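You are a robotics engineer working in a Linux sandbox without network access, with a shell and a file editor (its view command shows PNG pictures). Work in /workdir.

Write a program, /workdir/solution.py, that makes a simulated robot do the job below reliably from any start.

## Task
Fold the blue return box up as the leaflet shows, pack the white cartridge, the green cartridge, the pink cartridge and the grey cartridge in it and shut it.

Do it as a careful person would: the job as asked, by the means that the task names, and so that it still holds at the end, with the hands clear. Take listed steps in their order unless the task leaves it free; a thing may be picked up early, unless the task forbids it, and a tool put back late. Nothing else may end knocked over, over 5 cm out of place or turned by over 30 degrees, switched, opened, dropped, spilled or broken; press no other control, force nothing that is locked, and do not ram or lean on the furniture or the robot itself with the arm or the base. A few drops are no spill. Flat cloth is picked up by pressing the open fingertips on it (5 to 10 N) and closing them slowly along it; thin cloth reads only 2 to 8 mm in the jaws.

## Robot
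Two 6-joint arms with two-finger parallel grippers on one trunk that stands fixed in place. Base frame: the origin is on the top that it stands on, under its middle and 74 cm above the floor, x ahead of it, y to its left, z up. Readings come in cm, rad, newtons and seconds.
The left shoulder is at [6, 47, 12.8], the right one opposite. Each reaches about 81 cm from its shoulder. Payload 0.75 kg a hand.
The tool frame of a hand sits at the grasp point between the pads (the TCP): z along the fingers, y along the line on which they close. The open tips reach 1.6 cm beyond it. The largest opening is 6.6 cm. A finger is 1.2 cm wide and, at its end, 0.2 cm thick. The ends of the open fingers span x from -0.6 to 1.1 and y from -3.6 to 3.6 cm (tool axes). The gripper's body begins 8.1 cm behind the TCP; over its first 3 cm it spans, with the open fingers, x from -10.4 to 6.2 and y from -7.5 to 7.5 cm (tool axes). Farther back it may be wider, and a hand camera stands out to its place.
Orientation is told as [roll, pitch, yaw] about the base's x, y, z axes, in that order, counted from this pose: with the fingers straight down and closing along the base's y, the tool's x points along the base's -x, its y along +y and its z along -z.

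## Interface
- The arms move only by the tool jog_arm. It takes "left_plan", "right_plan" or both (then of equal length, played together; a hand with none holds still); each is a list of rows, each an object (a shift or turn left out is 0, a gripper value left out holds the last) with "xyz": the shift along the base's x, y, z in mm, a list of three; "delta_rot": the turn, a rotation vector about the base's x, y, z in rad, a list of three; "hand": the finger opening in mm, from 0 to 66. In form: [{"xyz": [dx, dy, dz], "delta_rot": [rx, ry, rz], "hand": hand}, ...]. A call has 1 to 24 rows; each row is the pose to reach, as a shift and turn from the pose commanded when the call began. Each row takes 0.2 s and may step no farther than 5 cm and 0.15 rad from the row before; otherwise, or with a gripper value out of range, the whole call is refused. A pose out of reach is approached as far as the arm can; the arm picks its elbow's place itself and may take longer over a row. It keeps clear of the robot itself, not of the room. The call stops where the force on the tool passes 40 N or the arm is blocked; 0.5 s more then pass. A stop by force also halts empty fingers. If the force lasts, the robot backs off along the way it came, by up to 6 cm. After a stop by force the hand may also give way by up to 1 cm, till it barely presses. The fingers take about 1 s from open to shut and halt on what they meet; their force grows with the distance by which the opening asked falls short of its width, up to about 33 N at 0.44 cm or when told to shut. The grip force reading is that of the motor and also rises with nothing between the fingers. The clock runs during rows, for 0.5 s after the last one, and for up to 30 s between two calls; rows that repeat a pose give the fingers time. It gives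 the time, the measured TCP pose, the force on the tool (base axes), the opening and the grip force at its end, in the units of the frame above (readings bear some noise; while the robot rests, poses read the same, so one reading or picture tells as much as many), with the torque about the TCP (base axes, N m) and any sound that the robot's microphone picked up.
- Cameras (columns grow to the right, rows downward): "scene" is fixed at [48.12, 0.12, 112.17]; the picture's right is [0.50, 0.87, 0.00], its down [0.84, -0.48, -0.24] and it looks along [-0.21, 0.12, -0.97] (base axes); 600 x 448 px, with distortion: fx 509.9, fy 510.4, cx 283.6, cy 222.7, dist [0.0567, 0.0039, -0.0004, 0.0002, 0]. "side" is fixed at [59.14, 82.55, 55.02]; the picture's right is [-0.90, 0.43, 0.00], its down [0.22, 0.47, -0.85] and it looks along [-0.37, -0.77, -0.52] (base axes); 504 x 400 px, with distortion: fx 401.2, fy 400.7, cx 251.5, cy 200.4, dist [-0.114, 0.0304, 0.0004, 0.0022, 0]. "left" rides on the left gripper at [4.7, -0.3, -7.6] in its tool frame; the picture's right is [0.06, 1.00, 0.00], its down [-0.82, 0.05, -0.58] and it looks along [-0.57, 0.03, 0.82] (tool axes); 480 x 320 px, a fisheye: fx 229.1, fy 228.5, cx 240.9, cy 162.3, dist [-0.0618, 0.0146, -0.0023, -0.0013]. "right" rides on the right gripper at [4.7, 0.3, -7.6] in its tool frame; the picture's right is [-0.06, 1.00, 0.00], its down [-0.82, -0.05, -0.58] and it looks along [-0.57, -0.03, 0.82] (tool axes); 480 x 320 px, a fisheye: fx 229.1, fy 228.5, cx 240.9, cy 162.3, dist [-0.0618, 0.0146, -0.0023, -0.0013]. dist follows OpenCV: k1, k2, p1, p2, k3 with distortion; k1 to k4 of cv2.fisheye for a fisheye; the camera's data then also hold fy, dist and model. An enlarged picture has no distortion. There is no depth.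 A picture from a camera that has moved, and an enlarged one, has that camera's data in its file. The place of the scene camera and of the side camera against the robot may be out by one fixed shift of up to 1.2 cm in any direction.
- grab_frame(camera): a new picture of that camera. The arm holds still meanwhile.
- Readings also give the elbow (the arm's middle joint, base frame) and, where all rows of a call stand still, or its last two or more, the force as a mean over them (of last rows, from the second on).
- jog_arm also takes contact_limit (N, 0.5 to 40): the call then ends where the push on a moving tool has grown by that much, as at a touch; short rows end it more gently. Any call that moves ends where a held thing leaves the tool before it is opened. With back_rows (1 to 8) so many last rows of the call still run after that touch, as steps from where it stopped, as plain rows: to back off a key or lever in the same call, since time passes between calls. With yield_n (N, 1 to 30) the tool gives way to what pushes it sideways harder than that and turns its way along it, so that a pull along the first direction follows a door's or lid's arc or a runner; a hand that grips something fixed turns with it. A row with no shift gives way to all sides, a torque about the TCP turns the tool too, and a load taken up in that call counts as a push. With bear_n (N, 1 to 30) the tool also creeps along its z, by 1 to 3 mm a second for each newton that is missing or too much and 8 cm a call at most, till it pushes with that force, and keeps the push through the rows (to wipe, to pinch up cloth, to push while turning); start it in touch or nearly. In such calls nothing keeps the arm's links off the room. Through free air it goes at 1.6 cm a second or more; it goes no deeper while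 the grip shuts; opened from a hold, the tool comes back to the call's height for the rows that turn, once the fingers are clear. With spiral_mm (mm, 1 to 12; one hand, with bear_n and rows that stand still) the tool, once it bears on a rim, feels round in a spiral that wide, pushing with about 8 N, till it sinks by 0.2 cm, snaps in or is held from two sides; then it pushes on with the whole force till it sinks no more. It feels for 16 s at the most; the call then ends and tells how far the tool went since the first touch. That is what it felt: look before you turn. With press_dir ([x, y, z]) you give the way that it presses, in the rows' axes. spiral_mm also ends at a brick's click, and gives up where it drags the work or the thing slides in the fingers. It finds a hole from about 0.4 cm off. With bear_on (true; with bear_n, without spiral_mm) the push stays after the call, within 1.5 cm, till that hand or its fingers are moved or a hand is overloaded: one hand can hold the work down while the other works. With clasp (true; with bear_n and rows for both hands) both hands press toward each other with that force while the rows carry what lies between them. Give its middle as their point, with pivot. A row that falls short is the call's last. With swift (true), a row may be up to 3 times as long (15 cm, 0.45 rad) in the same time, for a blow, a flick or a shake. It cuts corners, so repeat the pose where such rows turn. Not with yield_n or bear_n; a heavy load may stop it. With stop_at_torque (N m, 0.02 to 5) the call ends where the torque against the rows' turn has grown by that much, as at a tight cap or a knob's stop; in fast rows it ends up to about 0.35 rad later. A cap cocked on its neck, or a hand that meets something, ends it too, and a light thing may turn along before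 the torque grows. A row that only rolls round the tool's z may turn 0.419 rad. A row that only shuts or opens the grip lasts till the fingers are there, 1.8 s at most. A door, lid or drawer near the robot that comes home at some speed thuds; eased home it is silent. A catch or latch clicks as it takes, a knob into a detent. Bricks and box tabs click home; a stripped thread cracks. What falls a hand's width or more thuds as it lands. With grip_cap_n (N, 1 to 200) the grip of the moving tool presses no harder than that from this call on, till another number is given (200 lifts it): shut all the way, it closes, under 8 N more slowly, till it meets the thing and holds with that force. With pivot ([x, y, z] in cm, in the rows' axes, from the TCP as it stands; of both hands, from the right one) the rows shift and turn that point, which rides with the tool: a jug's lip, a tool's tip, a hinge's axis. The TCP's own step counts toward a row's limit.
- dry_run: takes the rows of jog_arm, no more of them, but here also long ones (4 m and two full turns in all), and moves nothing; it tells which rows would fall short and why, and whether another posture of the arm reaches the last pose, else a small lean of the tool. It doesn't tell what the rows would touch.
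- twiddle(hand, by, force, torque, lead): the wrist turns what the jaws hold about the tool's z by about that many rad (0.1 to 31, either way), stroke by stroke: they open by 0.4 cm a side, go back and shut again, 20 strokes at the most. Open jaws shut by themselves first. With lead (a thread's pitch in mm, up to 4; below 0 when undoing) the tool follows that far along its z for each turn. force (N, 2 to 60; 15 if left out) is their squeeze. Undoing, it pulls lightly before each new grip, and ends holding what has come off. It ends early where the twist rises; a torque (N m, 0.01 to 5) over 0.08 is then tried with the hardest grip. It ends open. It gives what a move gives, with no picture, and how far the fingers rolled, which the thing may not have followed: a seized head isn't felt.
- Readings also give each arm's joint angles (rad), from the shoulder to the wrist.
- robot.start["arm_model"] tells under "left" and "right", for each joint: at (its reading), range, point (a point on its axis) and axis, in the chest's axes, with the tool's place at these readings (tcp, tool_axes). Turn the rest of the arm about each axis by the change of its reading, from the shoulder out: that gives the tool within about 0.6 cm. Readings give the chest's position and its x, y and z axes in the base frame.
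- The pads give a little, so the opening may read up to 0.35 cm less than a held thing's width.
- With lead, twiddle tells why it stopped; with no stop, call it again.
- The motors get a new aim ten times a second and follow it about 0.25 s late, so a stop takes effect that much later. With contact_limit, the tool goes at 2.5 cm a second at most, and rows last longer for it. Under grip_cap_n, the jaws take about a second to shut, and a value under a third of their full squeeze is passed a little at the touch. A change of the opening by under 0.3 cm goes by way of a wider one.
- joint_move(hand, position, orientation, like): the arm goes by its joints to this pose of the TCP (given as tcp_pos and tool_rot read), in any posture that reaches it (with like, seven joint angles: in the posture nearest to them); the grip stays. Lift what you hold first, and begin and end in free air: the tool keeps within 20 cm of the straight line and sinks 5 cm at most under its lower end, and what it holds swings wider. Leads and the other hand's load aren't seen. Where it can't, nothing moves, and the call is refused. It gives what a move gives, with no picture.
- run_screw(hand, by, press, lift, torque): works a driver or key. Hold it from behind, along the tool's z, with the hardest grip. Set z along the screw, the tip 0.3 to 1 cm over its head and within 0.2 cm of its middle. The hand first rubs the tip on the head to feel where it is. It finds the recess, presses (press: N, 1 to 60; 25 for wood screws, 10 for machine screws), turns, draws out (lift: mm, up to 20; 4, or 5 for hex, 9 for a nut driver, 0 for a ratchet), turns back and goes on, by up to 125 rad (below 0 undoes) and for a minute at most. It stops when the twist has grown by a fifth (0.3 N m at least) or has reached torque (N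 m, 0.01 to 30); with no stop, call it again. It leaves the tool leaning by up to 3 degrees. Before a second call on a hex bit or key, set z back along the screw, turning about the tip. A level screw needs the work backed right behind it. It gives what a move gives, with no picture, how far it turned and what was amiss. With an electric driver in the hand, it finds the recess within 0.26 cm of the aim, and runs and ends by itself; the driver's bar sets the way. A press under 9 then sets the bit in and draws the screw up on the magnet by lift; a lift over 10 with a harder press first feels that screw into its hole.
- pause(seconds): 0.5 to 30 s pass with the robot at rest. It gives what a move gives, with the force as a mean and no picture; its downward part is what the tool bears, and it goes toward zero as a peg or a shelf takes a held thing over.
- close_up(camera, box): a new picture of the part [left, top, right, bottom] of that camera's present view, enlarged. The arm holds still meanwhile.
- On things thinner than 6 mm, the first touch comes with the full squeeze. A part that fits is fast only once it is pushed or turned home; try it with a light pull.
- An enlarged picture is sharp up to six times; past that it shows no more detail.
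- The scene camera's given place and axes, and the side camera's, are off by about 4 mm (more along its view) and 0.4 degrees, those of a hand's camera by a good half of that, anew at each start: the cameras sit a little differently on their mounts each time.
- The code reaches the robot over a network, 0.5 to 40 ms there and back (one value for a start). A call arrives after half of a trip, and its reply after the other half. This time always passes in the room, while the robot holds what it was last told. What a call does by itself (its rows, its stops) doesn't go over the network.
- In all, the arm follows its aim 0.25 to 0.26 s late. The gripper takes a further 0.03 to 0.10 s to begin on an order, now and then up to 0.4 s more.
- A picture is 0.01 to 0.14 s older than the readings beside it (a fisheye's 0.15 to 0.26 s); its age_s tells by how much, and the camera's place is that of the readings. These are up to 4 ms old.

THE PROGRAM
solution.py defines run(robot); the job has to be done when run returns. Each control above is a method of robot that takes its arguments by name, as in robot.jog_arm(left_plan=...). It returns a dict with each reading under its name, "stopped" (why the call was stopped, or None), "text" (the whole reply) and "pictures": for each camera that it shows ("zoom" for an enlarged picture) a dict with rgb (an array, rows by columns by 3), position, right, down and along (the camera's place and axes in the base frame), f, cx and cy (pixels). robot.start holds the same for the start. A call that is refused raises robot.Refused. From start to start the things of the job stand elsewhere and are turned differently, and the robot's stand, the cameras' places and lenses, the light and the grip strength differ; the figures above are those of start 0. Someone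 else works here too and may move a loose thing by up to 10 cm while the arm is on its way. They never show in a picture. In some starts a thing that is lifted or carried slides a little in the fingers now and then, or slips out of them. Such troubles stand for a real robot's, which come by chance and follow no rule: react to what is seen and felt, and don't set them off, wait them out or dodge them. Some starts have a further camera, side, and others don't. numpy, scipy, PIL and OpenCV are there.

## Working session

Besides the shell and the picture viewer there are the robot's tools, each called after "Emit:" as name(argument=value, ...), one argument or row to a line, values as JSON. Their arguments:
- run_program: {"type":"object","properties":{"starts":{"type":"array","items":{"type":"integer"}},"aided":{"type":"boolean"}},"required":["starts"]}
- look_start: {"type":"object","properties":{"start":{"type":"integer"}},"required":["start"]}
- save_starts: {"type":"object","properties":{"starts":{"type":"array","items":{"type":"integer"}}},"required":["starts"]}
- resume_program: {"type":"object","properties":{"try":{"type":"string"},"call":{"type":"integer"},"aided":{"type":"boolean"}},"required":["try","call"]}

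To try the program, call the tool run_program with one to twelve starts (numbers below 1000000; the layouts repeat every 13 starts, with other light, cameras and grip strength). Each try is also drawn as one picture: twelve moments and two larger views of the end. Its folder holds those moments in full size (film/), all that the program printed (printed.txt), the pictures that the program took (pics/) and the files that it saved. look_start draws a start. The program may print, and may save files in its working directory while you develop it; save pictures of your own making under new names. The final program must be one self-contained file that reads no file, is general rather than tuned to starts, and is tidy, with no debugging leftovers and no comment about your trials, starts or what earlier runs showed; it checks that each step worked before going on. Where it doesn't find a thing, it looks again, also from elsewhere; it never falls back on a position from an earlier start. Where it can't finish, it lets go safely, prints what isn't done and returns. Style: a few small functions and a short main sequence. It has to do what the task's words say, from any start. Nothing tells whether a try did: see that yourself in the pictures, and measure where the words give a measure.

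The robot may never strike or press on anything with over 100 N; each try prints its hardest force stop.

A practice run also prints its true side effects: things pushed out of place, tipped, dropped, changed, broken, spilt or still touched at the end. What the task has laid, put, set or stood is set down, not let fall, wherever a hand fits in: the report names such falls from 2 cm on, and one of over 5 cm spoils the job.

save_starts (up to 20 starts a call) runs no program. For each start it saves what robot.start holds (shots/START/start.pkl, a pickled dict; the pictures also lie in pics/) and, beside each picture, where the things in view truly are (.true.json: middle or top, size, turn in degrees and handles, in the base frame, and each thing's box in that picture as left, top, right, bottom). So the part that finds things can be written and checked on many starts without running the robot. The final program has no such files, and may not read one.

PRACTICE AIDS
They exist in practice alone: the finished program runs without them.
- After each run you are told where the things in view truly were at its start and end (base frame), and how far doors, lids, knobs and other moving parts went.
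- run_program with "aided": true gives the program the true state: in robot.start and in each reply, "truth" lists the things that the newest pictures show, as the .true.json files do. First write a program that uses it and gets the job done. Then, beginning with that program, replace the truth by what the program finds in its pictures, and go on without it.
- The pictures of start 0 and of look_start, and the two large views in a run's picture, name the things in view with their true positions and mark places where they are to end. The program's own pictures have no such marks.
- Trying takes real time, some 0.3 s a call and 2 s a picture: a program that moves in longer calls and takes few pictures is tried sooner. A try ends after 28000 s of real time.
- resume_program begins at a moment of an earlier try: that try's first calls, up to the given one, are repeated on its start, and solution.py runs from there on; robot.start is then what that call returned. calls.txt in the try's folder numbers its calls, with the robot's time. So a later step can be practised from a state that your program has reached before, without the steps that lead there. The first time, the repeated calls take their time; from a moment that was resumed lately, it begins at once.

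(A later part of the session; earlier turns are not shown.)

Emit:
run_program(
  starts=[51,55,58,61,64,65,74,75,76,79,80,82],
  aided=true,
)

```text
start 51: the program ran to its end; ended at 537 s after 407 calls; force stops 0; side effects: none; picture: runs/105_start51/film.png
truly, at the start (base frame, cm): blue return box middle [23.8, -3.0, 0.2], turned 84.0 degrees; white cartridge middle [25.3, 32.2, 1.5], turned 99.0 degrees; blue return box inside top [23.4, -2.9, 0.3], turned 84.0 degrees; green cartridge middle [18.7, 31.5, 1.5], turned 93.0 degrees; pink cartridge middle [12.0, 30.8, 1.5], turned 99.0 degrees; grey cartridge middle [5.4, 30.1, 1.5], turned 93.0 degrees; blue return box front wall middle [33.5, -4.0, 0.2], turned to 0.0 degrees (shut 90.0, open 0.0); blue return box right front ear middle [34.8, 9.4, 0.2], turned to -0.0 degrees (shut 90.0, open 0.0); blue return box right outer wall middle [25.2, 10.9, 0.2], turned to 0.0 degrees (shut 90.0, open 0.0); blue return box right wall top middle [25.6, 14.4, 0.2], turned to 0.0 degrees (shut 90.0, open 0.0); blue return box back wall middle [14.0, -2.0, 0.2], turned to -0.0 degrees (shut 90.0, open 0.0); blue return box right back ear middle [15.5, 11.4, 0.2], turned to 0.0 degrees (shut 90.0, open 0.0); blue return box left front ear middle [32.0, -17.4, 0.2], turned to -0.0 degrees (shut 90.0, open 0.0); blue return box right inner wall middle [26.0, 17.8, 0.2], turned to 0.0 degrees (shut 90.0, open 0.0); blue return box left outer wall middle [22.3, -16.9, 0.2], turned to 0.0 degrees (shut 90.0, open 0.0); blue return box left wall top middle [21.9, -20.4, 0.2], turned to 0.0 degrees (shut 90.0, open 0.0)
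truly, at the end (base frame, cm): blue return box middle [30.4, -3.1, 0.2], turned 84.0 degrees; white cartridge middle [25.3, 32.2, 1.5], turned 99.0 degrees; blue return box inside top [30.0, -3.1, 0.3], turned 84.0 degrees; green cartridge middle [18.7, 31.5, 1.5], turned 93.0 degrees; pink cartridge middle [12.0, 30.8, 1.5], turned 99.0 degrees; grey cartridge middle [5.4, 30.1, 1.5], turned 93.0 degrees; small filter tray middle [15.4, 31.1, 0.6], turned 96.0 degrees; blue return box left inner wall middle [28.1, -23.9, 0.3], turned to 0.0 degrees (shut 90.0, open 0.0); blue return box left lid wing middle [22.7, -14.4, 13.1], turned to 1.1 degrees (shut 90.0, open 0.0); blue return box left wall top middle [28.5, -20.5, 0.2], turned to -0.1 degrees (shut 90.0, open 0.0); blue return box left front ear middle [33.2, -15.3, 3.3], turned to 64.3 degrees (shut 90.0, open 0.0); blue return box left back ear middle [25.0, -14.7, 3.1], turned to 57.5 degrees (shut 90.0, open 0.0); blue return box left outer wall middle [28.9, -17.1, 0.2], turned to 0.7 degrees (shut 90.0, open 0.0); blue return box right lid wing middle [25.2, 9.5, 13.1], turned to -0.6 degrees (shut 90.0, open 0.0); blue return box tuck flap middle [24.0, -2.5, 22.2], turned to -0.0 degrees (shut 90.0, open 0.0); blue return box right wall top middle [31.5, 7.3, 6.4], turned to 93.8 degrees (shut 90.0, open 0.0)
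truly, parts that move: blue return box front wall turns from 90 (shut) to 0 (open) degrees: 0 at the start, 0 to 92.1 on the way, 87.9 at the end; blue return box right front ear turns from 90 (shut) to 0 (open) degrees: -0 at the start, -20.9 to 94.7 on the way, 89.6 at the end; blue return box right outer wall turns from 90 (shut) to 0 (open) degrees: 0 at the start, -0.8 to 90.7 on the way, 89.6 at the end; blue return box right wall top turns from 90 (shut) to 0 (open) degrees: 0 at the start, -0.7 to 98.1 on the way, 93.8 at the end; blue return box back wall turns from 90 (shut) to 0 (open) degrees: -0 at the start, -0 to 92 on the way, 91 at the end; blue return box right back ear turns from 90 (shut) to 0 (open) degrees: 0 at the start, -21.8 to 124.4 on the way, 90.1 at the end; blue return box left front ear turns from 90 (shut) to 0 (open) degrees: -0 at the start, -16.4 to 81.3 on the way, 64.3 at the end; blue return box right inner wall turns from 90 (shut) to 0 (open) degrees: 0 at the start, 0 to 111 on the way, 85.5 at the end
Stopped: stop. Not done: the right end wall, packing, the lid's wings, shutting the lid.
calls 407

start 55: the program ran to its end; ended at 599 s after 509 calls; force stops 0; side effects: none; picture: runs/105_start55/film.png
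truly, at the start (base frame, cm): blue return box middle [25.6, -5.8, 0.2], turned 63.0 degrees; white cartridge middle [29.5, 45.2, 1.5], turned -153.0 degrees; blue return box inside top [25.3, -5.6, 0.3], turned 63.0 degrees; green cartridge middle [32.2, 39.1, 1.5], turned -159.0 degrees; pink cartridge middle [35.0, 33.0, 1.5], turned -153.0 degrees; grey cartridge middle [37.8, 26.9, 1.5], turned -159.0 degrees; blue return box right outer wall middle [32.0, 6.7, 0.2], turned to 0.0 degrees (shut 90.0, open 0.0); blue return box right wall top middle [33.6, 9.8, 0.2], turned to 0.0 degrees (shut 90.0, open 0.0); blue return box front wall middle [34.3, -10.3, 0.2], turned to 0.0 degrees (shut 90.0, open 0.0); blue return box right front ear middle [40.4, 1.8, 0.2], turned to -0.0 degrees (shut 90.0, open 0.0); blue return box back wall middle [16.9, -1.3, 0.2], turned to -0.0 degrees (shut 90.0, open 0.0); blue return box right back ear middle [23.2, 10.6, 0.2], turned to 0.0 degrees (shut 90.0, open 0.0); blue return box right inner wall middle [35.2, 12.8, 0.2], turned to 0.0 degrees (shut 90.0, open 0.0); blue return box left outer wall middle [19.2, -18.2, 0.2], turned to 0.0 degrees (shut 90.0, open 0.0); blue return box right lid wing middle [13.7, 13.9, 0.2], turned to 0.0 degrees (shut 90.0, open 0.0); blue return box lid middle [8.3, 3.1, 0.2], turned to -0.0 degrees (shut 90.0, open 0.0)
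truly, at the end (base frame, cm): blue return box middle [30.0, -4.4, 0.2], turned 87.0 degrees; white cartridge middle [29.5, 45.2, 1.5], turned -153.0 degrees; blue return box inside top [29.6, -4.3, 0.3], turned 87.0 degrees; green cartridge middle [32.2, 39.1, 1.5], turned -159.0 degrees; pink cartridge middle [35.0, 33.0, 1.5], turned -153.0 degrees; grey cartridge middle [37.8, 26.9, 1.5], turned -159.0 degrees; small filter tray middle [33.6, 36.1, 0.6], turned -156.0 degrees; blue return box left inner wall middle [28.9, -25.2, 0.3], turned to 0.0 degrees (shut 90.0, open 0.0); blue return box left lid wing middle [17.9, -15.8, 12.2], turned to 1.1 degrees (shut 90.0, open 0.0); blue return box left wall top middle [29.1, -21.8, 0.2], turned to -0.0 degrees (shut 90.0, open 0.0); blue return box left back ear middle [24.0, -16.0, 3.9], turned to 61.0 degrees (shut 90.0, open 0.0); blue return box left front ear middle [34.1, -16.7, 3.6], turned to 57.7 degrees (shut 90.0, open 0.0); blue return box left outer wall middle [29.2, -18.3, 0.2], turned to 0.6 degrees (shut 90.0, open 0.0); blue return box right lid wing middle [19.1, 8.3, 12.2], turned to 1.0 degrees (shut 90.0, open 0.0); blue return box right wall top middle [30.8, 10.5, 5.4], turned to 31.6 degrees (shut 90.0, open 0.0); blue return box right inner wall middle [30.6, 7.6, 6.7], turned to 78.2 degrees (shut 90.0, open 0.0)
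truly, parts that move: blue return box right outer wall turns from 90 (shut) to 0 (open) degrees: 0 at the start, -3 to 90.8 on the way, 51.6 at the end; blue return box right wall top turns from 90 (shut) to 0 (open) degrees: 0 at the start, -0.4 to 59.9 on the way, 31.6 at the end; blue return box front wall turns from 90 (shut) to 0 (open) degrees: 0 at the start, 0 to 91.9 on the way, 79.3 at the end; blue return box right front ear turns from 90 (shut) to 0 (open) degrees: -0 at the start, -20.4 to 101.8 on the way, 86.9 at the end; blue return box back wall turns from 90 (shut) to 0 (open) degrees: -0 at the start, -0 to 92 on the way, 68.5 at the end; blue return box right back ear turns from 90 (shut) to 0 (open) degrees: 0 at the start, -20.4 to 121.8 on the way, 88.5 at the end; blue return box right inner wall turns from 90 (shut) to 0 (open) degrees: 0 at the start, -0.1 to 140.5 on the way, 78.2 at the end; blue return box left outer wall turns from 90 (shut) to 0 (open) degrees: 0 at the start, -2.5 to 3.4 on the way, 0.6 at the end
Trying again: the flat box did not slide to its place.
Trying again: the end wall springs open.
Trying again: the end wall springs open.
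Stopped: the end wall springs open. Not done: the left end wall, the right end wall, packing, the lid's wings, shutting the lid.
calls 509

start 58: the program ran to its end; ended at 533 s after 408 calls; force stops 0; side effects: none; picture: runs/105_start58/film.png
truly, at the start (base frame, cm): blue return box middle [26.6, -2.1, 0.2], turned 98.0 degrees; white cartridge middle [36.8, 40.4, 1.5], turned 115.0 degrees; blue return box inside top [26.2, -2.2, 0.3], turned 98.0 degrees; green cartridge middle [30.6, 37.9, 1.5], turned 109.0 degrees; pink cartridge middle [24.4, 35.3, 1.5], turned 115.0 degrees; grey cartridge middle [18.2, 32.8, 1.5], turned 109.0 degrees; small filter tray middle [27.5, 36.6, 0.6], turned 112.0 degrees; blue return box left inner wall middle [29.6, -22.8, 0.2], turned to 0.0 degrees (shut 90.0, open 0.0); blue return box left wall top middle [29.1, -19.4, 0.2], turned to 0.0 degrees (shut 90.0, open 0.0); blue return box left outer wall middle [28.6, -16.0, 0.2], turned to 0.0 degrees (shut 90.0, open 0.0); blue return box left front ear middle [38.1, -14.1, 0.2], turned to -0.0 degrees (shut 90.0, open 0.0); blue return box right inner wall middle [23.6, 18.6, 0.2], turned to 0.0 degrees (shut 90.0, open 0.0); blue return box left back ear middle [18.9, -16.8, 0.2], turned to 0.0 degrees (shut 90.0, open 0.0); blue return box right wall top middle [24.1, 15.2, 0.2], turned to 0.0 degrees (shut 90.0, open 0.0); blue return box right front ear middle [34.3, 12.6, 0.2], turned to -0.0 degrees (shut 90.0, open 0.0); blue return box right outer wall middle [24.6, 11.7, 0.2], turned to 0.0 degrees (shut 90.0, open 0.0)
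truly, at the end (base frame, cm): blue return box middle [30.3, -4.1, 0.2], turned 86.0 degrees; white cartridge middle [36.8, 40.4, 1.5], turned 115.0 degrees; blue return box inside top [29.9, -4.0, 0.3], turned 86.0 degrees; green cartridge middle [30.6, 37.9, 1.5], turned 109.0 degrees; pink cartridge middle [24.4, 35.3, 1.5], turned 115.0 degrees; grey cartridge middle [18.2, 32.8, 1.5], turned 109.0 degrees; small filter tray middle [27.5, 36.6, 0.6], turned 112.0 degrees; blue return box left lid wing middle [23.1, -15.7, 13.1], turned to -0.6 degrees (shut 90.0, open 0.0); blue return box left inner wall middle [29.0, -24.9, 0.3], turned to -0.0 degrees (shut 90.0, open 0.0); blue return box left wall top middle [29.2, -21.5, 0.2], turned to -0.1 degrees (shut 90.0, open 0.0); blue return box left back ear middle [25.7, -15.5, 3.1], turned to 65.3 degrees (shut 90.0, open 0.0); blue return box left outer wall middle [29.4, -18.0, 0.2], turned to 0.7 degrees (shut 90.0, open 0.0); blue return box left front ear middle [33.6, -15.8, 3.3], turned to 70.3 degrees (shut 90.0, open 0.0); blue return box right lid wing middle [24.6, 8.4, 13.1], turned to -1.3 degrees (shut 90.0, open 0.0); blue return box tuck flap middle [24.0, -3.7, 22.2], turned to -0.0 degrees (shut 90.0, open 0.0); blue return box lid middle [23.9, -3.6, 12.9], turned to -0.7 degrees (shut 90.0, open 0.0)
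truly, parts that move: blue return box left inner wall turns from 90 (shut) to 0 (open) degrees: 0 at the start, 0 to 1 on the way, -0 at the end; blue return box left wall top turns from 90 (shut) to 0 (open) degrees: 0 at the start, -0.5 to 0.8 on the way, -0.1 at the end; blue return box left outer wall turns from 90 (shut) to 0 (open) degrees: 0 at the start, -2.3 to 2.6 on the way, 0.7 at the end; blue return box left front ear turns from 90 (shut) to 0 (open) degrees: -0 at the start, -19.3 to 80.9 on the way, 70.3 at the end; blue return box right inner wall turns from 90 (shut) to 0 (open) degrees: 0 at the start, 0 to 111.9 on the way, 87.2 at the end; blue return box left back ear turns from 90 (shut) to 0 (open) degrees: 0 at the start, -7.7 to 122 on the way, 65.3 at the end; blue return box right wall top turns from 90 (shut) to 0 (open) degrees: 0 at the start, -0.1 to 98.1 on the way, 92.1 at the end; blue return box right front ear turns from 90 (shut) to 0 (open) degrees: -0 at the start, -22.4 to 93.8 on the way, 89.6 at the end
Trying again: the flat box did not slide to its place.
Stopped: stop. Not done: the right end wall, packing, the lid's wings, shutting the lid.
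calls 408

start 61: the program ran to its end; ended at 538 s after 397 calls; force stops 0; side effects: none; picture: runs/105_start61/film.png
truly, at the start (base frame, cm): blue return box middle [25.5, -5.5, 0.2], turned 64.0 degrees; white cartridge middle [30.4, 46.5, 1.5], turned 166.0 degrees; blue return box inside top [25.1, -5.4, 0.3], turned 64.0 degrees; green cartridge middle [28.5, 40.1, 1.5], turned 160.0 degrees; pink cartridge middle [26.6, 33.7, 1.5], turned 166.0 degrees; grey cartridge middle [24.6, 27.3, 1.5], turned 160.0 degrees; blue return box right outer wall middle [31.5, 7.1, 0.2], turned to 0.0 degrees (shut 90.0, open 0.0); blue return box right wall top middle [33.0, 10.2, 0.2], turned to 0.0 degrees (shut 90.0, open 0.0); blue return box right back ear middle [22.6, 10.8, 0.2], turned to 0.0 degrees (shut 90.0, open 0.0); blue return box right front ear middle [40.0, 2.4, 0.2], turned to -0.0 degrees (shut 90.0, open 0.0); blue return box back wall middle [16.6, -1.3, 0.2], turned to -0.0 degrees (shut 90.0, open 0.0); blue return box front wall middle [34.3, -9.8, 0.2], turned to 0.0 degrees (shut 90.0, open 0.0); blue return box right inner wall middle [34.5, 13.3, 0.2], turned to 0.0 degrees (shut 90.0, open 0.0); small filter tray middle [27.5, 36.9, 0.6], turned 163.0 degrees; blue return box right lid wing middle [13.0, 13.8, 0.2], turned to 0.0 degrees (shut 90.0, open 0.0); blue return box lid middle [7.9, 2.9, 0.2], turned to -0.0 degrees (shut 90.0, open 0.0)
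truly, at the end (base frame, cm): blue return box middle [27.5, -4.8, 0.2], turned 86.0 degrees; white cartridge middle [30.4, 46.5, 1.5], turned 166.0 degrees; blue return box inside top [27.1, -4.8, 0.3], turned 86.0 degrees; green cartridge middle [28.5, 40.1, 1.5], turned 160.0 degrees; pink cartridge middle [26.6, 33.7, 1.5], turned 166.0 degrees; grey cartridge middle [24.6, 27.3, 1.5], turned 160.0 degrees; small filter tray middle [27.5, 36.9, 0.6], turned 163.0 degrees; blue return box left lid wing middle [20.1, -16.4, 13.1], turned to 0.7 degrees (shut 90.0, open 0.0); blue return box left inner wall middle [25.9, -25.7, 0.3], turned to 0.0 degrees (shut 90.0, open 0.0); blue return box left wall top middle [26.2, -22.3, 0.2], turned to -0.1 degrees (shut 90.0, open 0.0); blue return box left front ear middle [30.7, -16.8, 3.3], turned to 66.1 degrees (shut 90.0, open 0.0); blue return box left outer wall middle [26.5, -18.8, 0.2], turned to 0.7 degrees (shut 90.0, open 0.0); blue return box left back ear middle [22.8, -16.2, 3.1], turned to 66.4 degrees (shut 90.0, open 0.0); blue return box right lid wing middle [21.9, 7.7, 13.1], turned to -1.3 degrees (shut 90.0, open 0.0); blue return box tuck flap middle [21.0, -4.4, 22.2], turned to -0.0 degrees (shut 90.0, open 0.0); blue return box right wall top middle [28.3, 5.7, 6.4], turned to 93.8 degrees (shut 90.0, open 0.0)
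truly, parts that move: blue return box right outer wall turns from 90 (shut) to 0 (open) degrees: 0 at the start, -0.6 to 91.2 on the way, 89.6 at the end; blue return box right wall top turns from 90 (shut) to 0 (open) degrees: 0 at the start, -0.2 to 98.3 on the way, 93.8 at the end; blue return box right back ear turns from 90 (shut) to 0 (open) degrees: 0 at the start, -21.6 to 125.4 on the way, 90.1 at the end; blue return box right front ear turns from 90 (shut) to 0 (open) degrees: -0 at the start, -20.4 to 114.2 on the way, 89.6 at the end; blue return box back wall turns from 90 (shut) to 0 (open) degrees: -0 at the start, -0 to 92.1 on the way, 91.2 at the end; blue return box front wall turns from 90 (shut) to 0 (open) degrees: 0 at the start, 0 to 92.1 on the way, 87.3 at the end; blue return box right inner wall turns from 90 (shut) to 0 (open) degrees: 0 at the start, 0 to 110.4 on the way, 85.5 at the end; blue return box right lid wing turns from 90 (shut) to 0 (open) degrees: 0 at the start, -1.4 to 1.4 on the way, -1.3 at the end
Trying again: the back wall is not upright.
Stopped: stop. Not done: the right end wall, packing, the lid's wings, shutting the lid.
calls 397

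start 64: the program ran to its end; ended at 509 s after 389 calls; force stops 0; side effects: none; picture: runs/105_start64/film.png
truly, at the start (base frame, cm): blue return box middle [23.8, -3.0, 0.2], turned 84.0 degrees; white cartridge middle [25.3, 32.2, 1.5], turned 99.0 degrees; blue return box inside top [23.4, -2.9, 0.3], turned 84.0 degrees; green cartridge middle [18.7, 31.5, 1.5], turned 93.0 degrees; pink cartridge middle [12.0, 30.8, 1.5], turned 99.0 degrees; grey cartridge middle [5.4, 30.1, 1.5], turned 93.0 degrees; blue return box left inner wall middle [21.6, -23.8, 0.2], turned to 0.0 degrees (shut 90.0, open 0.0); blue return box left front ear middle [32.0, -17.4, 0.2], turned to -0.0 degrees (shut 90.0, open 0.0); blue return box left wall top middle [21.9, -20.4, 0.2], turned to 0.0 degrees (shut 90.0, open 0.0); small filter tray middle [15.3, 31.1, 0.6], turned 96.0 degrees; blue return box right inner wall middle [25.9, 17.8, 0.2], turned to 0.0 degrees (shut 90.0, open 0.0); blue return box left outer wall middle [22.3, -16.9, 0.2], turned to 0.0 degrees (shut 90.0, open 0.0); blue return box right wall top middle [25.6, 14.4, 0.2], turned to 0.0 degrees (shut 90.0, open 0.0); blue return box right front ear middle [34.8, 9.4, 0.2], turned to -0.0 degrees (shut 90.0, open 0.0); blue return box right outer wall middle [25.2, 10.9, 0.2], turned to 0.0 degrees (shut 90.0, open 0.0)
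truly, at the end (base frame, cm): blue return box middle [29.2, -3.3, 0.2], turned 89.0 degrees; white cartridge middle [25.3, 32.2, 1.5], turned 99.0 degrees; blue return box inside top [28.8, -3.3, 0.3], turned 89.0 degrees; green cartridge middle [18.7, 31.5, 1.5], turned 93.0 degrees; pink cartridge middle [12.0, 30.8, 1.5], turned 99.0 degrees; grey cartridge middle [5.4, 30.1, 1.5], turned 93.0 degrees; small filter tray middle [15.3, 31.1, 0.6], turned 96.0 degrees; blue return box left lid wing middle [22.6, -15.2, 13.1], turned to 0.5 degrees (shut 90.0, open 0.0); blue return box left inner wall middle [28.9, -24.2, 0.3], turned to 0.0 degrees (shut 90.0, open 0.0); blue return box left wall top middle [28.9, -20.8, 0.2], turned to -0.1 degrees (shut 90.0, open 0.0); blue return box left back ear middle [25.1, -15.1, 3.1], turned to 62.0 degrees (shut 90.0, open 0.0); blue return box left outer wall middle [29.0, -17.3, 0.2], turned to 0.7 degrees (shut 90.0, open 0.0); blue return box left front ear middle [33.1, -15.0, 3.3], turned to 66.1 degrees (shut 90.0, open 0.0); blue return box right lid wing middle [22.9, 8.9, 13.1], turned to -1.3 degrees (shut 90.0, open 0.0); blue return box tuck flap middle [22.8, -3.2, 22.2], turned to -0.0 degrees (shut 90.0, open 0.0); blue return box right wall top middle [29.4, 7.2, 6.4], turned to 93.3 degrees (shut 90.0, open 0.0)
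truly, parts that move: blue return box left inner wall turns from 90 (shut) to 0 (open) degrees: 0 at the start, 0 to 2 on the way, 0 at the end; blue return box left front ear turns from 90 (shut) to 0 (open) degrees: -0 at the start, -18.2 to 76 on the way, 66.1 at the end; blue return box left wall top turns from 90 (shut) to 0 (open) degrees: 0 at the start, -0.5 to 1.3 on the way, -0.1 at the end; blue return box right inner wall turns from 90 (shut) to 0 (open) degrees: 0 at the start, 0 to 111.6 on the way, 86 at the end; blue return box left outer wall turns from 90 (shut) to 0 (open) degrees: 0 at the start, -4.3 to 2.4 on the way, 0.7 at the end; blue return box right wall top turns from 90 (shut) to 0 (open) degrees: 0 at the start, -0.1 to 97.8 on the way, 93.3 at the end; blue return box right front ear turns from 90 (shut) to 0 (open) degrees: -0 at the start, -21.9 to 92.7 on the way, 89.6 at the end; blue return box right outer wall turns from 90 (shut) to 0 (open) degrees: 0 at the start, 0 to 90.6 on the way, 89.6 at the end
Stopped: stop. Not done: the right end wall, packing, the lid's wings, shutting the lid.
calls 389

start 65: the program ran to its end; ended at 548 s after 433 calls; force stops 1, the hardest at 43 N; side effects: none; picture: runs/105_start65/film.png
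truly, at the start (base frame, cm): blue return box middle [26.3, -10.1, 0.2], turned 69.0 degrees; white cartridge middle [33.4, 44.7, 1.5], turned 168.0 degrees; blue return box inside top [26.0, -9.9, 0.3], turned 69.0 degrees; green cartridge middle [31.7, 38.2, 1.5], turned 162.0 degrees; pink cartridge middle [30.0, 31.8, 1.5], turned 168.0 degrees; grey cartridge middle [28.3, 25.3, 1.5], turned 162.0 degrees; blue return box right outer wall middle [31.3, 3.0, 0.2], turned to 0.0 degrees (shut 90.0, open 0.0); blue return box right wall top middle [32.6, 6.2, 0.2], turned to 0.0 degrees (shut 90.0, open 0.0); blue return box right back ear middle [22.1, 6.0, 0.2], turned to 0.0 degrees (shut 90.0, open 0.0); blue return box right inner wall middle [33.8, 9.5, 0.2], turned to 0.0 degrees (shut 90.0, open 0.0); blue return box right front ear middle [40.2, -0.9, 0.2], turned to -0.0 degrees (shut 90.0, open 0.0); blue return box back wall middle [17.2, -6.6, 0.2], turned to -0.0 degrees (shut 90.0, open 0.0); blue return box front wall middle [35.5, -13.6, 0.2], turned to 0.0 degrees (shut 90.0, open 0.0); blue return box right lid wing middle [12.3, 8.2, 0.2], turned to 0.0 degrees (shut 90.0, open 0.0); blue return box lid middle [8.2, -3.1, 0.2], turned to -0.0 degrees (shut 90.0, open 0.0); blue return box left outer wall middle [21.3, -23.2, 0.2], turned to 0.0 degrees (shut 90.0, open 0.0)
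truly, at the end (base frame, cm): blue return box middle [30.6, -6.4, 0.2], turned 84.0 degrees; white cartridge middle [33.4, 44.7, 1.5], turned 168.0 degrees; blue return box inside top [30.2, -6.4, 0.3], turned 84.0 degrees; green cartridge middle [31.7, 38.2, 1.5], turned 162.0 degrees; pink cartridge middle [30.0, 31.7, 1.5], turned 168.0 degrees; grey cartridge middle [27.5, 25.0, 1.5], turned 173.0 degrees; small filter tray middle [30.8, 35.0, 0.6], turned 165.0 degrees; blue return box left lid wing middle [22.0, -17.7, 13.1], turned to 1.3 degrees (shut 90.0, open 0.0); blue return box left inner wall middle [28.4, -27.3, 0.2], turned to 0.0 degrees (shut 90.0, open 0.0); blue return box left wall top middle [28.8, -23.8, 0.2], turned to 0.0 degrees (shut 90.0, open 0.0); blue return box left back ear middle [25.3, -17.7, 3.3], turned to 65.1 degrees (shut 90.0, open 0.0); blue return box left front ear middle [33.4, -18.3, 3.4], turned to 70.9 degrees (shut 90.0, open 0.0); blue return box left outer wall middle [29.1, -20.4, 0.2], turned to 0.2 degrees (shut 90.0, open 0.0); blue return box tuck flap middle [22.6, -5.6, 22.2], turned to -0.0 degrees (shut 90.0, open 0.0); blue return box lid middle [23.2, -5.7, 12.9], turned to -1.0 degrees (shut 90.0, open 0.0); blue return box right lid wing middle [24.4, 6.3, 13.1], turned to -1.3 degrees (shut 90.0, open 0.0)
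truly, parts that move: blue return box right outer wall turns from 90 (shut) to 0 (open) degrees: 0 at the start, -0.1 to 91.3 on the way, 89.5 at the end; blue return box right wall top turns from 90 (shut) to 0 (open) degrees: 0 at the start, -0.3 to 98.6 on the way, 92.3 at the end; blue return box right back ear turns from 90 (shut) to 0 (open) degrees: 0 at the start, -22.2 to 124.1 on the way, 90.1 at the end; blue return box right inner wall turns from 90 (shut) to 0 (open) degrees: 0 at the start, 0 to 110.6 on the way, 88 at the end; blue return box right front ear turns from 90 (shut) to 0 (open) degrees: -0 at the start, -20.6 to 110.1 on the way, 89.6 at the end; blue return box back wall turns from 90 (shut) to 0 (open) degrees: -0 at the start, -0 to 92.1 on the way, 87.3 at the end; blue return box front wall turns from 90 (shut) to 0 (open) degrees: 0 at the start, 0 to 92.1 on the way, 86.2 at the end; blue return box right lid wing turns from 90 (shut) to 0 (open) degrees: 0 at the start, -1.4 to 1.4 on the way, -1.3 at the end
Trying again: the end wall springs open.
Stopped: stop. Not done: the right end wall, packing, the lid's wings, shutting the lid.
calls 433

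start 74: the program ran to its end; ended at 551 s after 426 calls; force stops 0; side effects: none; picture: runs/105_start74/film.png
truly, at the start (base frame, cm): blue return box middle [25.5, -5.5, 0.2], turned 64.0 degrees; white cartridge middle [30.4, 46.5, 1.5], turned 166.0 degrees; blue return box inside top [25.1, -5.4, 0.3], turned 64.0 degrees; green cartridge middle [28.5, 40.1, 1.5], turned 160.0 degrees; pink cartridge middle [26.6, 33.7, 1.5], turned 166.0 degrees; grey cartridge middle [24.6, 27.3, 1.5], turned 160.0 degrees; small filter tray middle [27.5, 36.9, 0.6], turned 163.0 degrees; blue return box left front ear middle [28.4, -21.9, 0.2], turned to -0.0 degrees (shut 90.0, open 0.0); blue return box left inner wall middle [16.4, -24.4, 0.2], turned to 0.0 degrees (shut 90.0, open 0.0); blue return box left wall top middle [17.9, -21.3, 0.2], turned to 0.0 degrees (shut 90.0, open 0.0); blue return box left outer wall middle [19.4, -18.1, 0.2], turned to 0.0 degrees (shut 90.0, open 0.0); blue return box front wall middle [34.3, -9.8, 0.2], turned to 0.0 degrees (shut 90.0, open 0.0); blue return box right inner wall middle [34.5, 13.3, 0.2], turned to 0.0 degrees (shut 90.0, open 0.0)
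truly, at the end (base frame, cm): blue return box middle [30.0, -3.9, 0.2], turned 84.0 degrees; white cartridge middle [30.4, 46.5, 1.5], turned 166.0 degrees; blue return box inside top [29.6, -3.8, 0.3], turned 84.0 degrees; green cartridge middle [28.5, 40.1, 1.5], turned 160.0 degrees; pink cartridge middle [26.6, 33.7, 1.5], turned 166.0 degrees; grey cartridge middle [24.6, 27.3, 1.5], turned 160.0 degrees; small filter tray middle [27.5, 36.9, 0.6], turned 163.0 degrees; blue return box left lid wing middle [22.1, -15.1, 13.1], turned to 1.2 degrees (shut 90.0, open 0.0); blue return box left inner wall middle [27.7, -24.7, 0.3], turned to 0.0 degrees (shut 90.0, open 0.0); blue return box left wall top middle [28.0, -21.3, 0.2], turned to -0.1 degrees (shut 90.0, open 0.0); blue return box left outer wall middle [28.4, -17.8, 0.2], turned to 0.7 degrees (shut 90.0, open 0.0); blue return box left back ear middle [24.8, -15.1, 3.2], turned to 65.6 degrees (shut 90.0, open 0.0); blue return box left front ear middle [32.6, -15.6, 3.3], turned to 73.3 degrees (shut 90.0, open 0.0); blue return box right lid wing middle [24.6, 8.8, 13.1], turned to -0.9 degrees (shut 90.0, open 0.0); blue return box tuck flap middle [23.3, -3.1, 22.2], turned to -0.0 degrees (shut 90.0, open 0.0); blue return box right wall top middle [31.1, 6.6, 6.4], turned to 94.0 degrees (shut 90.0, open 0.0)
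truly, parts that move: blue return box left front ear turns from 90 (shut) to 0 (open) degrees: -0 at the start, -15.1 to 80 on the way, 73.3 at the end; blue return box left inner wall turns from 90 (shut) to 0 (open) degrees: 0 at the start, 0 to 1.7 on the way, 0 at the end; blue return box left wall top turns from 90 (shut) to 0 (open) degrees: 0 at the start, -0.4 to 1.9 on the way, -0.1 at the end; blue return box left outer wall turns from 90 (shut) to 0 (open) degrees: 0 at the start, -2.7 to 2.8 on the way, 0.7 at the end; blue return box front wall turns from 90 (shut) to 0 (open) degrees: 0 at the start, 0 to 92 on the way, 87.1 at the end; blue return box right inner wall turns from 90 (shut) to 0 (open) degrees: 0 at the start, -0.2 to 110.6 on the way, 85.4 at the end; blue return box left back ear turns from 90 (shut) to 0 (open) degrees: 0 at the start, -7.4 to 124.1 on the way, 65.6 at the end; blue return box left lid wing turns from 90 (shut) to 0 (open) degrees: 0 at the start, 0 to 1.5 on the way, 1.2 at the end
Trying again: the ear has not come up.
Stopped: stop. Not done: the right end wall, packing, the lid's wings, shutting the lid.
calls 426

start 75: the program ran to its end; ended at 513 s after 394 calls; force stops 0; side effects: none; picture: runs/105_start75/film.png
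truly, at the start (base frame, cm): blue return box middle [27.6, -6.5, 0.2], turned 124.0 degrees; white cartridge middle [21.9, 26.1, 1.5], turned -39.0 degrees; blue return box inside top [27.3, -6.8, 0.3], turned 124.0 degrees; green cartridge middle [26.4, 31.1, 1.5], turned -45.0 degrees; pink cartridge middle [30.9, 36.1, 1.5], turned -39.0 degrees; grey cartridge middle [35.3, 41.1, 1.5], turned -45.0 degrees; blue return box front wall middle [35.7, -1.1, 0.2], turned to 0.0 degrees (shut 90.0, open 0.0); blue return box right front ear middle [28.1, 10.0, 0.2], turned to -0.0 degrees (shut 90.0, open 0.0); blue return box right outer wall middle [19.8, 5.1, 0.2], turned to 0.0 degrees (shut 90.0, open 0.0); blue return box right wall top middle [17.9, 8.0, 0.2], turned to 0.0 degrees (shut 90.0, open 0.0); blue return box right inner wall middle [16.0, 10.8, 0.2], turned to 0.0 degrees (shut 90.0, open 0.0); blue return box back wall middle [19.5, -12.0, 0.2], turned to -0.0 degrees (shut 90.0, open 0.0); blue return box right back ear middle [12.1, -0.7, 0.2], turned to 0.0 degrees (shut 90.0, open 0.0); blue return box left front ear middle [43.2, -12.4, 0.2], turned to -0.0 degrees (shut 90.0, open 0.0); blue return box left outer wall middle [35.4, -18.2, 0.2], turned to 0.0 degrees (shut 90.0, open 0.0); small filter tray middle [28.6, 33.6, 0.6], turned -42.0 degrees
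truly, at the end (base frame, cm): blue return box middle [29.4, -4.6, 0.2], turned 86.0 degrees; white cartridge middle [21.9, 26.1, 1.5], turned -39.0 degrees; blue return box inside top [29.0, -4.5, 0.3], turned 86.0 degrees; green cartridge middle [26.4, 31.1, 1.5], turned -45.0 degrees; pink cartridge middle [30.9, 36.1, 1.5], turned -39.0 degrees; grey cartridge middle [35.3, 41.1, 1.5], turned -45.0 degrees; small filter tray middle [28.6, 33.6, 0.6], turned -42.0 degrees; blue return box left lid wing middle [22.0, -16.1, 13.1], turned to 1.2 degrees (shut 90.0, open 0.0); blue return box left inner wall middle [27.8, -25.4, 0.3], turned to 0.0 degrees (shut 90.0, open 0.0); blue return box left wall top middle [28.1, -22.0, 0.2], turned to -0.1 degrees (shut 90.0, open 0.0); blue return box left back ear middle [24.7, -15.9, 3.1], turned to 66.2 degrees (shut 90.0, open 0.0); blue return box left outer wall middle [28.3, -18.5, 0.2], turned to 0.7 degrees (shut 90.0, open 0.0); blue return box left front ear middle [32.5, -16.4, 3.3], turned to 69.3 degrees (shut 90.0, open 0.0); blue return box right lid wing middle [23.7, 7.9, 13.1], turned to -1.3 degrees (shut 90.0, open 0.0); blue return box tuck flap middle [22.9, -4.1, 22.2], turned to -0.0 degrees (shut 90.0, open 0.0); blue return box lid middle [22.9, -4.1, 12.9], turned to -0.9 degrees (shut 90.0, open 0.0)
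truly, parts that move: blue return box front wall turns from 90 (shut) to 0 (open) degrees: 0 at the start, 0 to 92.1 on the way, 86.8 at the end; blue return box right front ear turns from 90 (shut) to 0 (open) degrees: -0 at the start, -19.1 to 114.5 on the way, 89.6 at the end; blue return box right outer wall turns from 90 (shut) to 0 (open) degrees: 0 at the start, -2 to 91.2 on the way, 89.6 at the end; blue return box right wall top turns from 90 (shut) to 0 (open) degrees: 0 at the start, -0.1 to 98.2 on the way, 93.9 at the end; blue return box right inner wall turns from 90 (shut) to 0 (open) degrees: 0 at the start, 0 to 110.4 on the way, 85.5 at the end; blue return box back wall turns from 90 (shut) to 0 (open) degrees: -0 at the start, -0 to 92.1 on the way, 90.9 at the end; blue return box right back ear turns from 90 (shut) to 0 (open) degrees: 0 at the start, -21 to 124.2 on the way, 90.4 at the end; blue return box left front ear turns from 90 (shut) to 0 (open) degrees: -0 at the start, -14.6 to 77.7 on the way, 69.3 at the end
Stopped: stop. Not done: the right end wall, packing, the lid's wings, shutting the lid.
calls 394

start 76: the program ran to its end; ended at 502 s after 377 calls; force stops 0; side effects: none; picture: runs/105_start76/film.png
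truly, at the start (base frame, cm): blue return box middle [24.8, -9.1, 0.2], turned 115.0 degrees; white cartridge middle [13.1, 33.0, 1.5], turned -82.0 degrees; blue return box inside top [24.4, -9.3, 0.3], turned 115.0 degrees; green cartridge middle [19.8, 33.7, 1.5], turned -88.0 degrees; pink cartridge middle [26.5, 34.3, 1.5], turned -82.0 degrees; grey cartridge middle [33.2, 34.9, 1.5], turned -88.0 degrees; small filter tray middle [23.2, 34.0, 0.6], turned -85.0 degrees; blue return box left inner wall middle [33.6, -28.1, 0.2], turned to 0.0 degrees (shut 90.0, open 0.0); blue return box left wall top middle [32.2, -25.0, 0.2], turned to 0.0 degrees (shut 90.0, open 0.0); blue return box left outer wall middle [30.7, -21.8, 0.2], turned to 0.0 degrees (shut 90.0, open 0.0); blue return box left back ear middle [21.7, -25.4, 0.2], turned to 0.0 degrees (shut 90.0, open 0.0); blue return box left front ear middle [39.2, -17.3, 0.2], turned to -0.0 degrees (shut 90.0, open 0.0); blue return box left lid wing middle [12.1, -28.3, 0.2], turned to 0.0 degrees (shut 90.0, open 0.0); blue return box right front ear middle [27.9, 7.2, 0.2], turned to -0.0 degrees (shut 90.0, open 0.0); blue return box right inner wall middle [15.9, 9.8, 0.2], turned to 0.0 degrees (shut 90.0, open 0.0)
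truly, at the end (base frame, cm): blue return box middle [28.7, -4.9, 0.2], turned 85.0 degrees; white cartridge middle [13.1, 33.0, 1.5], turned -82.0 degrees; blue return box inside top [28.3, -4.9, 0.3], turned 85.0 degrees; green cartridge middle [19.8, 33.7, 1.5], turned -88.0 degrees; pink cartridge middle [26.5, 34.3, 1.5], turned -82.0 degrees; grey cartridge middle [33.2, 34.9, 1.5], turned -88.0 degrees; small filter tray middle [23.2, 34.0, 0.6], turned -85.0 degrees; blue return box left lid wing middle [21.3, -16.4, 13.1], turned to 0.9 degrees (shut 90.0, open 0.0); blue return box left inner wall middle [27.0, -25.7, 0.3], turned to 0.0 degrees (shut 90.0, open 0.0); blue return box left wall top middle [27.3, -22.3, 0.2], turned to -0.1 degrees (shut 90.0, open 0.0); blue return box left outer wall middle [27.6, -18.8, 0.2], turned to 0.7 degrees (shut 90.0, open 0.0); blue return box left back ear middle [24.0, -16.2, 3.1], turned to 66.7 degrees (shut 90.0, open 0.0); blue return box left front ear middle [31.8, -16.5, 3.3], turned to 74.7 degrees (shut 90.0, open 0.0); blue return box right lid wing middle [23.2, 7.7, 13.1], turned to -1.3 degrees (shut 90.0, open 0.0); blue return box tuck flap middle [22.3, -4.4, 22.2], turned to -0.0 degrees (shut 90.0, open 0.0); blue return box lid middle [22.3, -4.4, 12.9], turned to -0.8 degrees (shut 90.0, open 0.0)
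truly, parts that move: blue return box left inner wall turns from 90 (shut) to 0 (open) degrees: 0 at the start, 0 to 2.3 on the way, 0 at the end; blue return box left wall top turns from 90 (shut) to 0 (open) degrees: 0 at the start, -0.4 to 1.6 on the way, -0.1 at the end; blue return box left outer wall turns from 90 (shut) to 0 (open) degrees: 0 at the start, -5.1 to 2.8 on the way, 0.7 at the end; blue return box left back ear turns from 90 (shut) to 0 (open) degrees: 0 at the start, -8.6 to 125.4 on the way, 66.7 at the end; blue return box left front ear turns from 90 (shut) to 0 (open) degrees: -0 at the start, -18.5 to 88.4 on the way, 74.7 at the end; blue return box left lid wing turns from 90 (shut) to 0 (open) degrees: 0 at the start, 0 to 1 on the way, 0.9 at the end; blue return box right front ear turns from 90 (shut) to 0 (open) degrees: -0 at the start, -22.2 to 116.3 on the way, 89.6 at the end; blue return box right inner wall turns from 90 (shut) to 0 (open) degrees: 0 at the start, 0 to 113.5 on the way, 86 at the end
Stopped: stop. Not done: the right end wall, packing, the lid's wings, shutting the lid.
calls 377

start 79: the program ran to its end; ended at 522 s after 398 calls; force stops 0; side effects: none; picture: runs/105_start79/film.png
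truly, at the start (base frame, cm): blue return box middle [24.1, -5.6, 0.2], turned 91.0 degrees; white cartridge middle [12.6, 25.0, 1.5], turned -71.0 degrees; blue return box inside top [23.7, -5.6, 0.3], turned 91.0 degrees; green cartridge middle [19.0, 26.8, 1.5], turned -77.0 degrees; pink cartridge middle [25.5, 28.7, 1.5], turned -71.0 degrees; grey cartridge middle [31.9, 30.5, 1.5], turned -77.0 degrees; blue return box left inner wall middle [24.7, -26.5, 0.2], turned to 0.0 degrees (shut 90.0, open 0.0); blue return box left wall top middle [24.6, -23.0, 0.2], turned to 0.0 degrees (shut 90.0, open 0.0); blue return box left front ear middle [34.1, -18.8, 0.2], turned to -0.0 degrees (shut 90.0, open 0.0); blue return box left outer wall middle [24.5, -19.6, 0.2], turned to 0.0 degrees (shut 90.0, open 0.0); small filter tray middle [22.3, 27.8, 0.6], turned -74.0 degrees; blue return box left back ear middle [14.8, -19.3, 0.2], turned to 0.0 degrees (shut 90.0, open 0.0); blue return box right inner wall middle [23.6, 15.4, 0.2], turned to 0.0 degrees (shut 90.0, open 0.0)
truly, at the end (base frame, cm): blue return box middle [28.8, -2.6, 0.2], turned 88.0 degrees; white cartridge middle [12.6, 25.0, 1.5], turned -71.0 degrees; blue return box inside top [28.4, -2.6, 0.3], turned 88.0 degrees; green cartridge middle [19.0, 26.8, 1.5], turned -77.0 degrees; pink cartridge middle [25.5, 28.7, 1.5], turned -71.0 degrees; grey cartridge middle [31.9, 30.5, 1.5], turned -77.0 degrees; small filter tray middle [22.3, 27.8, 0.6], turned -74.0 degrees; blue return box left lid wing middle [21.9, -14.4, 13.1], turned to 0.9 degrees (shut 90.0, open 0.0); blue return box left inner wall middle [28.0, -23.5, 0.3], turned to -0.0 degrees (shut 90.0, open 0.0);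 blue return box left wall top middle [28.1, -20.1, 0.2], turned to -0.0 degrees (shut 90.0, open 0.0); blue return box left back ear middle [24.4, -14.2, 3.1], turned to 64.9 degrees (shut 90.0, open 0.0); blue return box left outer wall middle [28.2, -16.6, 0.2], turned to 0.7 degrees (shut 90.0, open 0.0); blue return box left front ear middle [32.5, -14.6, 3.3], turned to 63.1 degrees (shut 90.0, open 0.0); blue return box right lid wing middle [22.8, 9.7, 13.1], turned to -1.4 degrees (shut 90.0, open 0.0); blue return box tuck flap middle [22.4, -2.4, 22.2], turned to -0.0 degrees (shut 90.0, open 0.0); blue return box right wall top middle [29.2, 7.9, 6.4], turned to 94.0 degrees (shut 90.0, open 0.0)
truly, parts that move: blue return box left inner wall turns from 90 (shut) to 0 (open) degrees: 0 at the start, 0 to 1 on the way, -0 at the end; blue return box left wall top turns from 90 (shut) to 0 (open) degrees: 0 at the start, -0.4 to 0.5 on the way, -0 at the end; blue return box left front ear turns from 90 (shut) to 0 (open) degrees: -0 at the start, -11.8 to 76.4 on the way, 63.1 at the end; blue return box left outer wall turns from 90 (shut) to 0 (open) degrees: 0 at the start, -2 to 2.8 on the way, 0.7 at the end; blue return box left back ear turns from 90 (shut) to 0 (open) degrees: 0 at the start, -7.6 to 126.3 on the way, 64.9 at the end; blue return box right inner wall turns from 90 (shut) to 0 (open) degrees: 0 at the start, -0.1 to 110.6 on the way, 85.4 at the end; blue return box left lid wing turns from 90 (shut) to 0 (open) degrees: 0 at the start, 0 to 1 on the way, 0.9 at the end; blue return box front wall turns from 90 (shut) to 0 (open) degrees: 0 at the start, 0 to 92 on the way, 87 at the end
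Stopped: stop. Not done: the right end wall, packing, the lid's wings, shutting the lid.
calls 398

start 80: the program ran to its end; ended at 534 s after 396 calls; force stops 0; side effects: none; picture: runs/105_start80/film.png
truly, at the start (base frame, cm): blue return box middle [22.8, -6.9, 0.2], turned 80.0 degrees; white cartridge middle [34.0, 44.6, 1.5], turned -175.0 degrees; blue return box inside top [22.4, -6.8, 0.3], turned 80.0 degrees; green cartridge middle [34.2, 37.9, 1.5], turned 179.0 degrees; pink cartridge middle [34.5, 31.2, 1.5], turned -175.0 degrees; grey cartridge middle [34.7, 24.5, 1.5], turned 179.0 degrees; blue return box left front ear middle [30.1, -21.8, 0.2], turned to -0.0 degrees (shut 90.0, open 0.0); small filter tray middle [34.4, 34.6, 0.6], turned -178.0 degrees; blue return box left inner wall middle [19.3, -27.5, 0.2], turned to 0.0 degrees (shut 90.0, open 0.0); blue return box left wall top middle [19.9, -24.1, 0.2], turned to 0.0 degrees (shut 90.0, open 0.0); blue return box left outer wall middle [20.4, -20.7, 0.2], turned to 0.0 degrees (shut 90.0, open 0.0); blue return box front wall middle [32.4, -8.5, 0.2], turned to 0.0 degrees (shut 90.0, open 0.0)
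truly, at the end (base frame, cm): blue return box middle [30.0, -4.8, 0.2], turned 84.0 degrees; white cartridge middle [34.0, 44.6, 1.5], turned -175.0 degrees; blue return box inside top [29.6, -4.8, 0.3], turned 84.0 degrees; green cartridge middle [34.2, 37.9, 1.5], turned 179.0 degrees; pink cartridge middle [34.5, 31.2, 1.5], turned -175.0 degrees; grey cartridge middle [34.7, 24.5, 1.5], turned 179.0 degrees; small filter tray middle [34.4, 34.6, 0.6], turned -178.0 degrees; blue return box left lid wing middle [22.1, -16.1, 13.1], turned to 1.1 degrees (shut 90.0, open 0.0); blue return box left inner wall middle [27.7, -25.6, 0.3], turned to 0.0 degrees (shut 90.0, open 0.0); blue return box left wall top middle [28.1, -22.2, 0.2], turned to -0.1 degrees (shut 90.0, open 0.0); blue return box left outer wall middle [28.4, -18.8, 0.2], turned to 0.7 degrees (shut 90.0, open 0.0); blue return box left back ear middle [24.8, -16.1, 3.2], turned to 64.8 degrees (shut 90.0, open 0.0); blue return box left front ear middle [32.6, -16.4, 3.3], turned to 76.3 degrees (shut 90.0, open 0.0); blue return box right lid wing middle [24.7, 7.9, 13.1], turned to -0.7 degrees (shut 90.0, open 0.0); blue return box tuck flap middle [23.4, -4.1, 22.2], turned to -0.0 degrees (shut 90.0, open 0.0); blue return box lid middle [23.4, -4.1, 13.0], turned to -0.5 degrees (shut 90.0, open 0.0)
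truly, parts that move: blue return box left front ear turns from 90 (shut) to 0 (open) degrees: -0 at the start, -16.8 to 88.6 on the way, 76.3 at the end; blue return box left inner wall turns from 90 (shut) to 0 (open) degrees: 0 at the start, 0 to 2.6 on the way, 0 at the end; blue return box left wall top turns from 90 (shut) to 0 (open) degrees: 0 at the start, -0.4 to 1.5 on the way, -0.1 at the end; blue return box left outer wall turns from 90 (shut) to 0 (open) degrees: 0 at the start, -5.4 to 2.8 on the way, 0.7 at the end; blue return box front wall turns from 90 (shut) to 0 (open) degrees: 0 at the start, 0 to 92.1 on the way, 87.2 at the end; blue return box left back ear turns from 90 (shut) to 0 (open) degrees: 0 at the start, -9.3 to 123 on the way, 64.8 at the end; blue return box left lid wing turns from 90 (shut) to 0 (open) degrees: 0 at the start, 0 to 1.3 on the way, 1.1 at the end; blue return box back wall turns from 90 (shut) to 0 (open) degrees: -0 at the start, -0 to 92.1 on the way, 90.5 at the end
Stopped: stop. Not done: the right end wall, packing, the lid's wings, shutting the lid.
calls 396

start 82: the program ran to its end; ended at 526 s after 413 calls; force stops 0; side effects: none; picture: runs/105_start82/film.png
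truly, at the start (base frame, cm): blue return box middle [24.5, -1.9, 0.2], turned 71.0 degrees; white cartridge middle [17.7, 34.9, 1.5], turned -85.0 degrees; blue return box inside top [24.1, -1.8, 0.3], turned 71.0 degrees; green cartridge middle [24.4, 35.1, 1.5], turned -91.0 degrees; pink cartridge middle [31.1, 35.3, 1.5], turned -85.0 degrees; grey cartridge middle [37.8, 35.5, 1.5], turned -91.0 degrees; small filter tray middle [27.7, 35.2, 0.6], turned -88.0 degrees; blue return box right inner wall middle [31.4, 17.8, 0.2], turned to 0.0 degrees (shut 90.0, open 0.0); blue return box right wall top middle [30.3, 14.6, 0.2], turned to 0.0 degrees (shut 90.0, open 0.0); blue return box left front ear middle [29.1, -17.8, 0.2], turned to -0.0 degrees (shut 90.0, open 0.0); blue return box right back ear middle [19.8, 14.0, 0.2], turned to 0.0 degrees (shut 90.0, open 0.0); blue return box right outer wall middle [29.1, 11.3, 0.2], turned to 0.0 degrees (shut 90.0, open 0.0); blue return box left inner wall middle [17.5, -21.7, 0.2], turned to 0.0 degrees (shut 90.0, open 0.0); blue return box left wall top middle [18.7, -18.4, 0.2], turned to 0.0 degrees (shut 90.0, open 0.0); blue return box right lid wing middle [10.0, 16.0, 0.2], turned to 0.0 degrees (shut 90.0, open 0.0); blue return box right front ear middle [38.1, 7.6, 0.2], turned to -0.0 degrees (shut 90.0, open 0.0)
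truly, at the end (base frame, cm): blue return box middle [28.3, -2.6, 0.2], turned 88.0 degrees; white cartridge middle [17.7, 34.9, 1.5], turned -85.0 degrees; blue return box inside top [27.9, -2.6, 0.3], turned 88.0 degrees; green cartridge middle [24.4, 35.1, 1.5], turned -91.0 degrees; pink cartridge middle [31.1, 35.3, 1.5], turned -85.0 degrees; grey cartridge middle [37.8, 35.5, 1.5], turned -91.0 degrees; small filter tray middle [27.7, 35.2, 0.6], turned -88.0 degrees; blue return box left lid wing middle [21.3, -14.4, 13.1], turned to 0.8 degrees (shut 90.0, open 0.0); blue return box left inner wall middle [27.4, -23.5, 0.3], turned to -0.0 degrees (shut 90.0, open 0.0); blue return box left wall top middle [27.5, -20.1, 0.2], turned to -0.1 degrees (shut 90.0, open 0.0); blue return box left back ear middle [23.8, -14.3, 3.1], turned to 62.1 degrees (shut 90.0, open 0.0); blue return box left outer wall middle [27.7, -16.6, 0.2], turned to 0.7 degrees (shut 90.0, open 0.0); blue return box left front ear middle [31.8, -14.6, 3.3], turned to 64.1 degrees (shut 90.0, open 0.0); blue return box right lid wing middle [22.3, 9.7, 13.1], turned to -1.3 degrees (shut 90.0, open 0.0); blue return box tuck flap middle [21.9, -2.4, 22.2], turned to -0.0 degrees (shut 90.0, open 0.0); blue return box right wall top middle [28.7, 7.9, 6.4], turned to 93.7 degrees (shut 90.0, open 0.0)
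truly, parts that move: blue return box right inner wall turns from 90 (shut) to 0 (open) degrees: 0 at the start, 0 to 111.2 on the way, 85.6 at the end; blue return box right wall top turns from 90 (shut) to 0 (open) degrees: 0 at the start, -0.2 to 98.2 on the way, 93.7 at the end; blue return box left front ear turns from 90 (shut) to 0 (open) degrees: -0 at the start, -16.8 to 78.5 on the way, 64.1 at the end; blue return box right back ear turns from 90 (shut) to 0 (open) degrees: 0 at the start, -23 to 123.7 on the way, 90.2 at the end; blue return box right outer wall turns from 90 (shut) to 0 (open) degrees: 0 at the start, -0.1 to 91.1 on the way, 89.6 at the end; blue return box left inner wall turns from 90 (shut) to 0 (open) degrees: 0 at the start, 0 to 2.4 on the way, -0 at the end; blue return box left wall top turns from 90 (shut) to 0 (open) degrees: 0 at the start, -0.5 to 1.4 on the way, -0.1 at the end; blue return box right lid wing turns from 90 (shut) to 0 (open) degrees: 0 at the start, -1.4 to 1.3 on the way, -1.3 at the end
Trying again: the flat box did not slide to its place.
Stopped: stop. Not done: the right end wall, packing, the lid's wings, shutting the lid.
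calls 413
```

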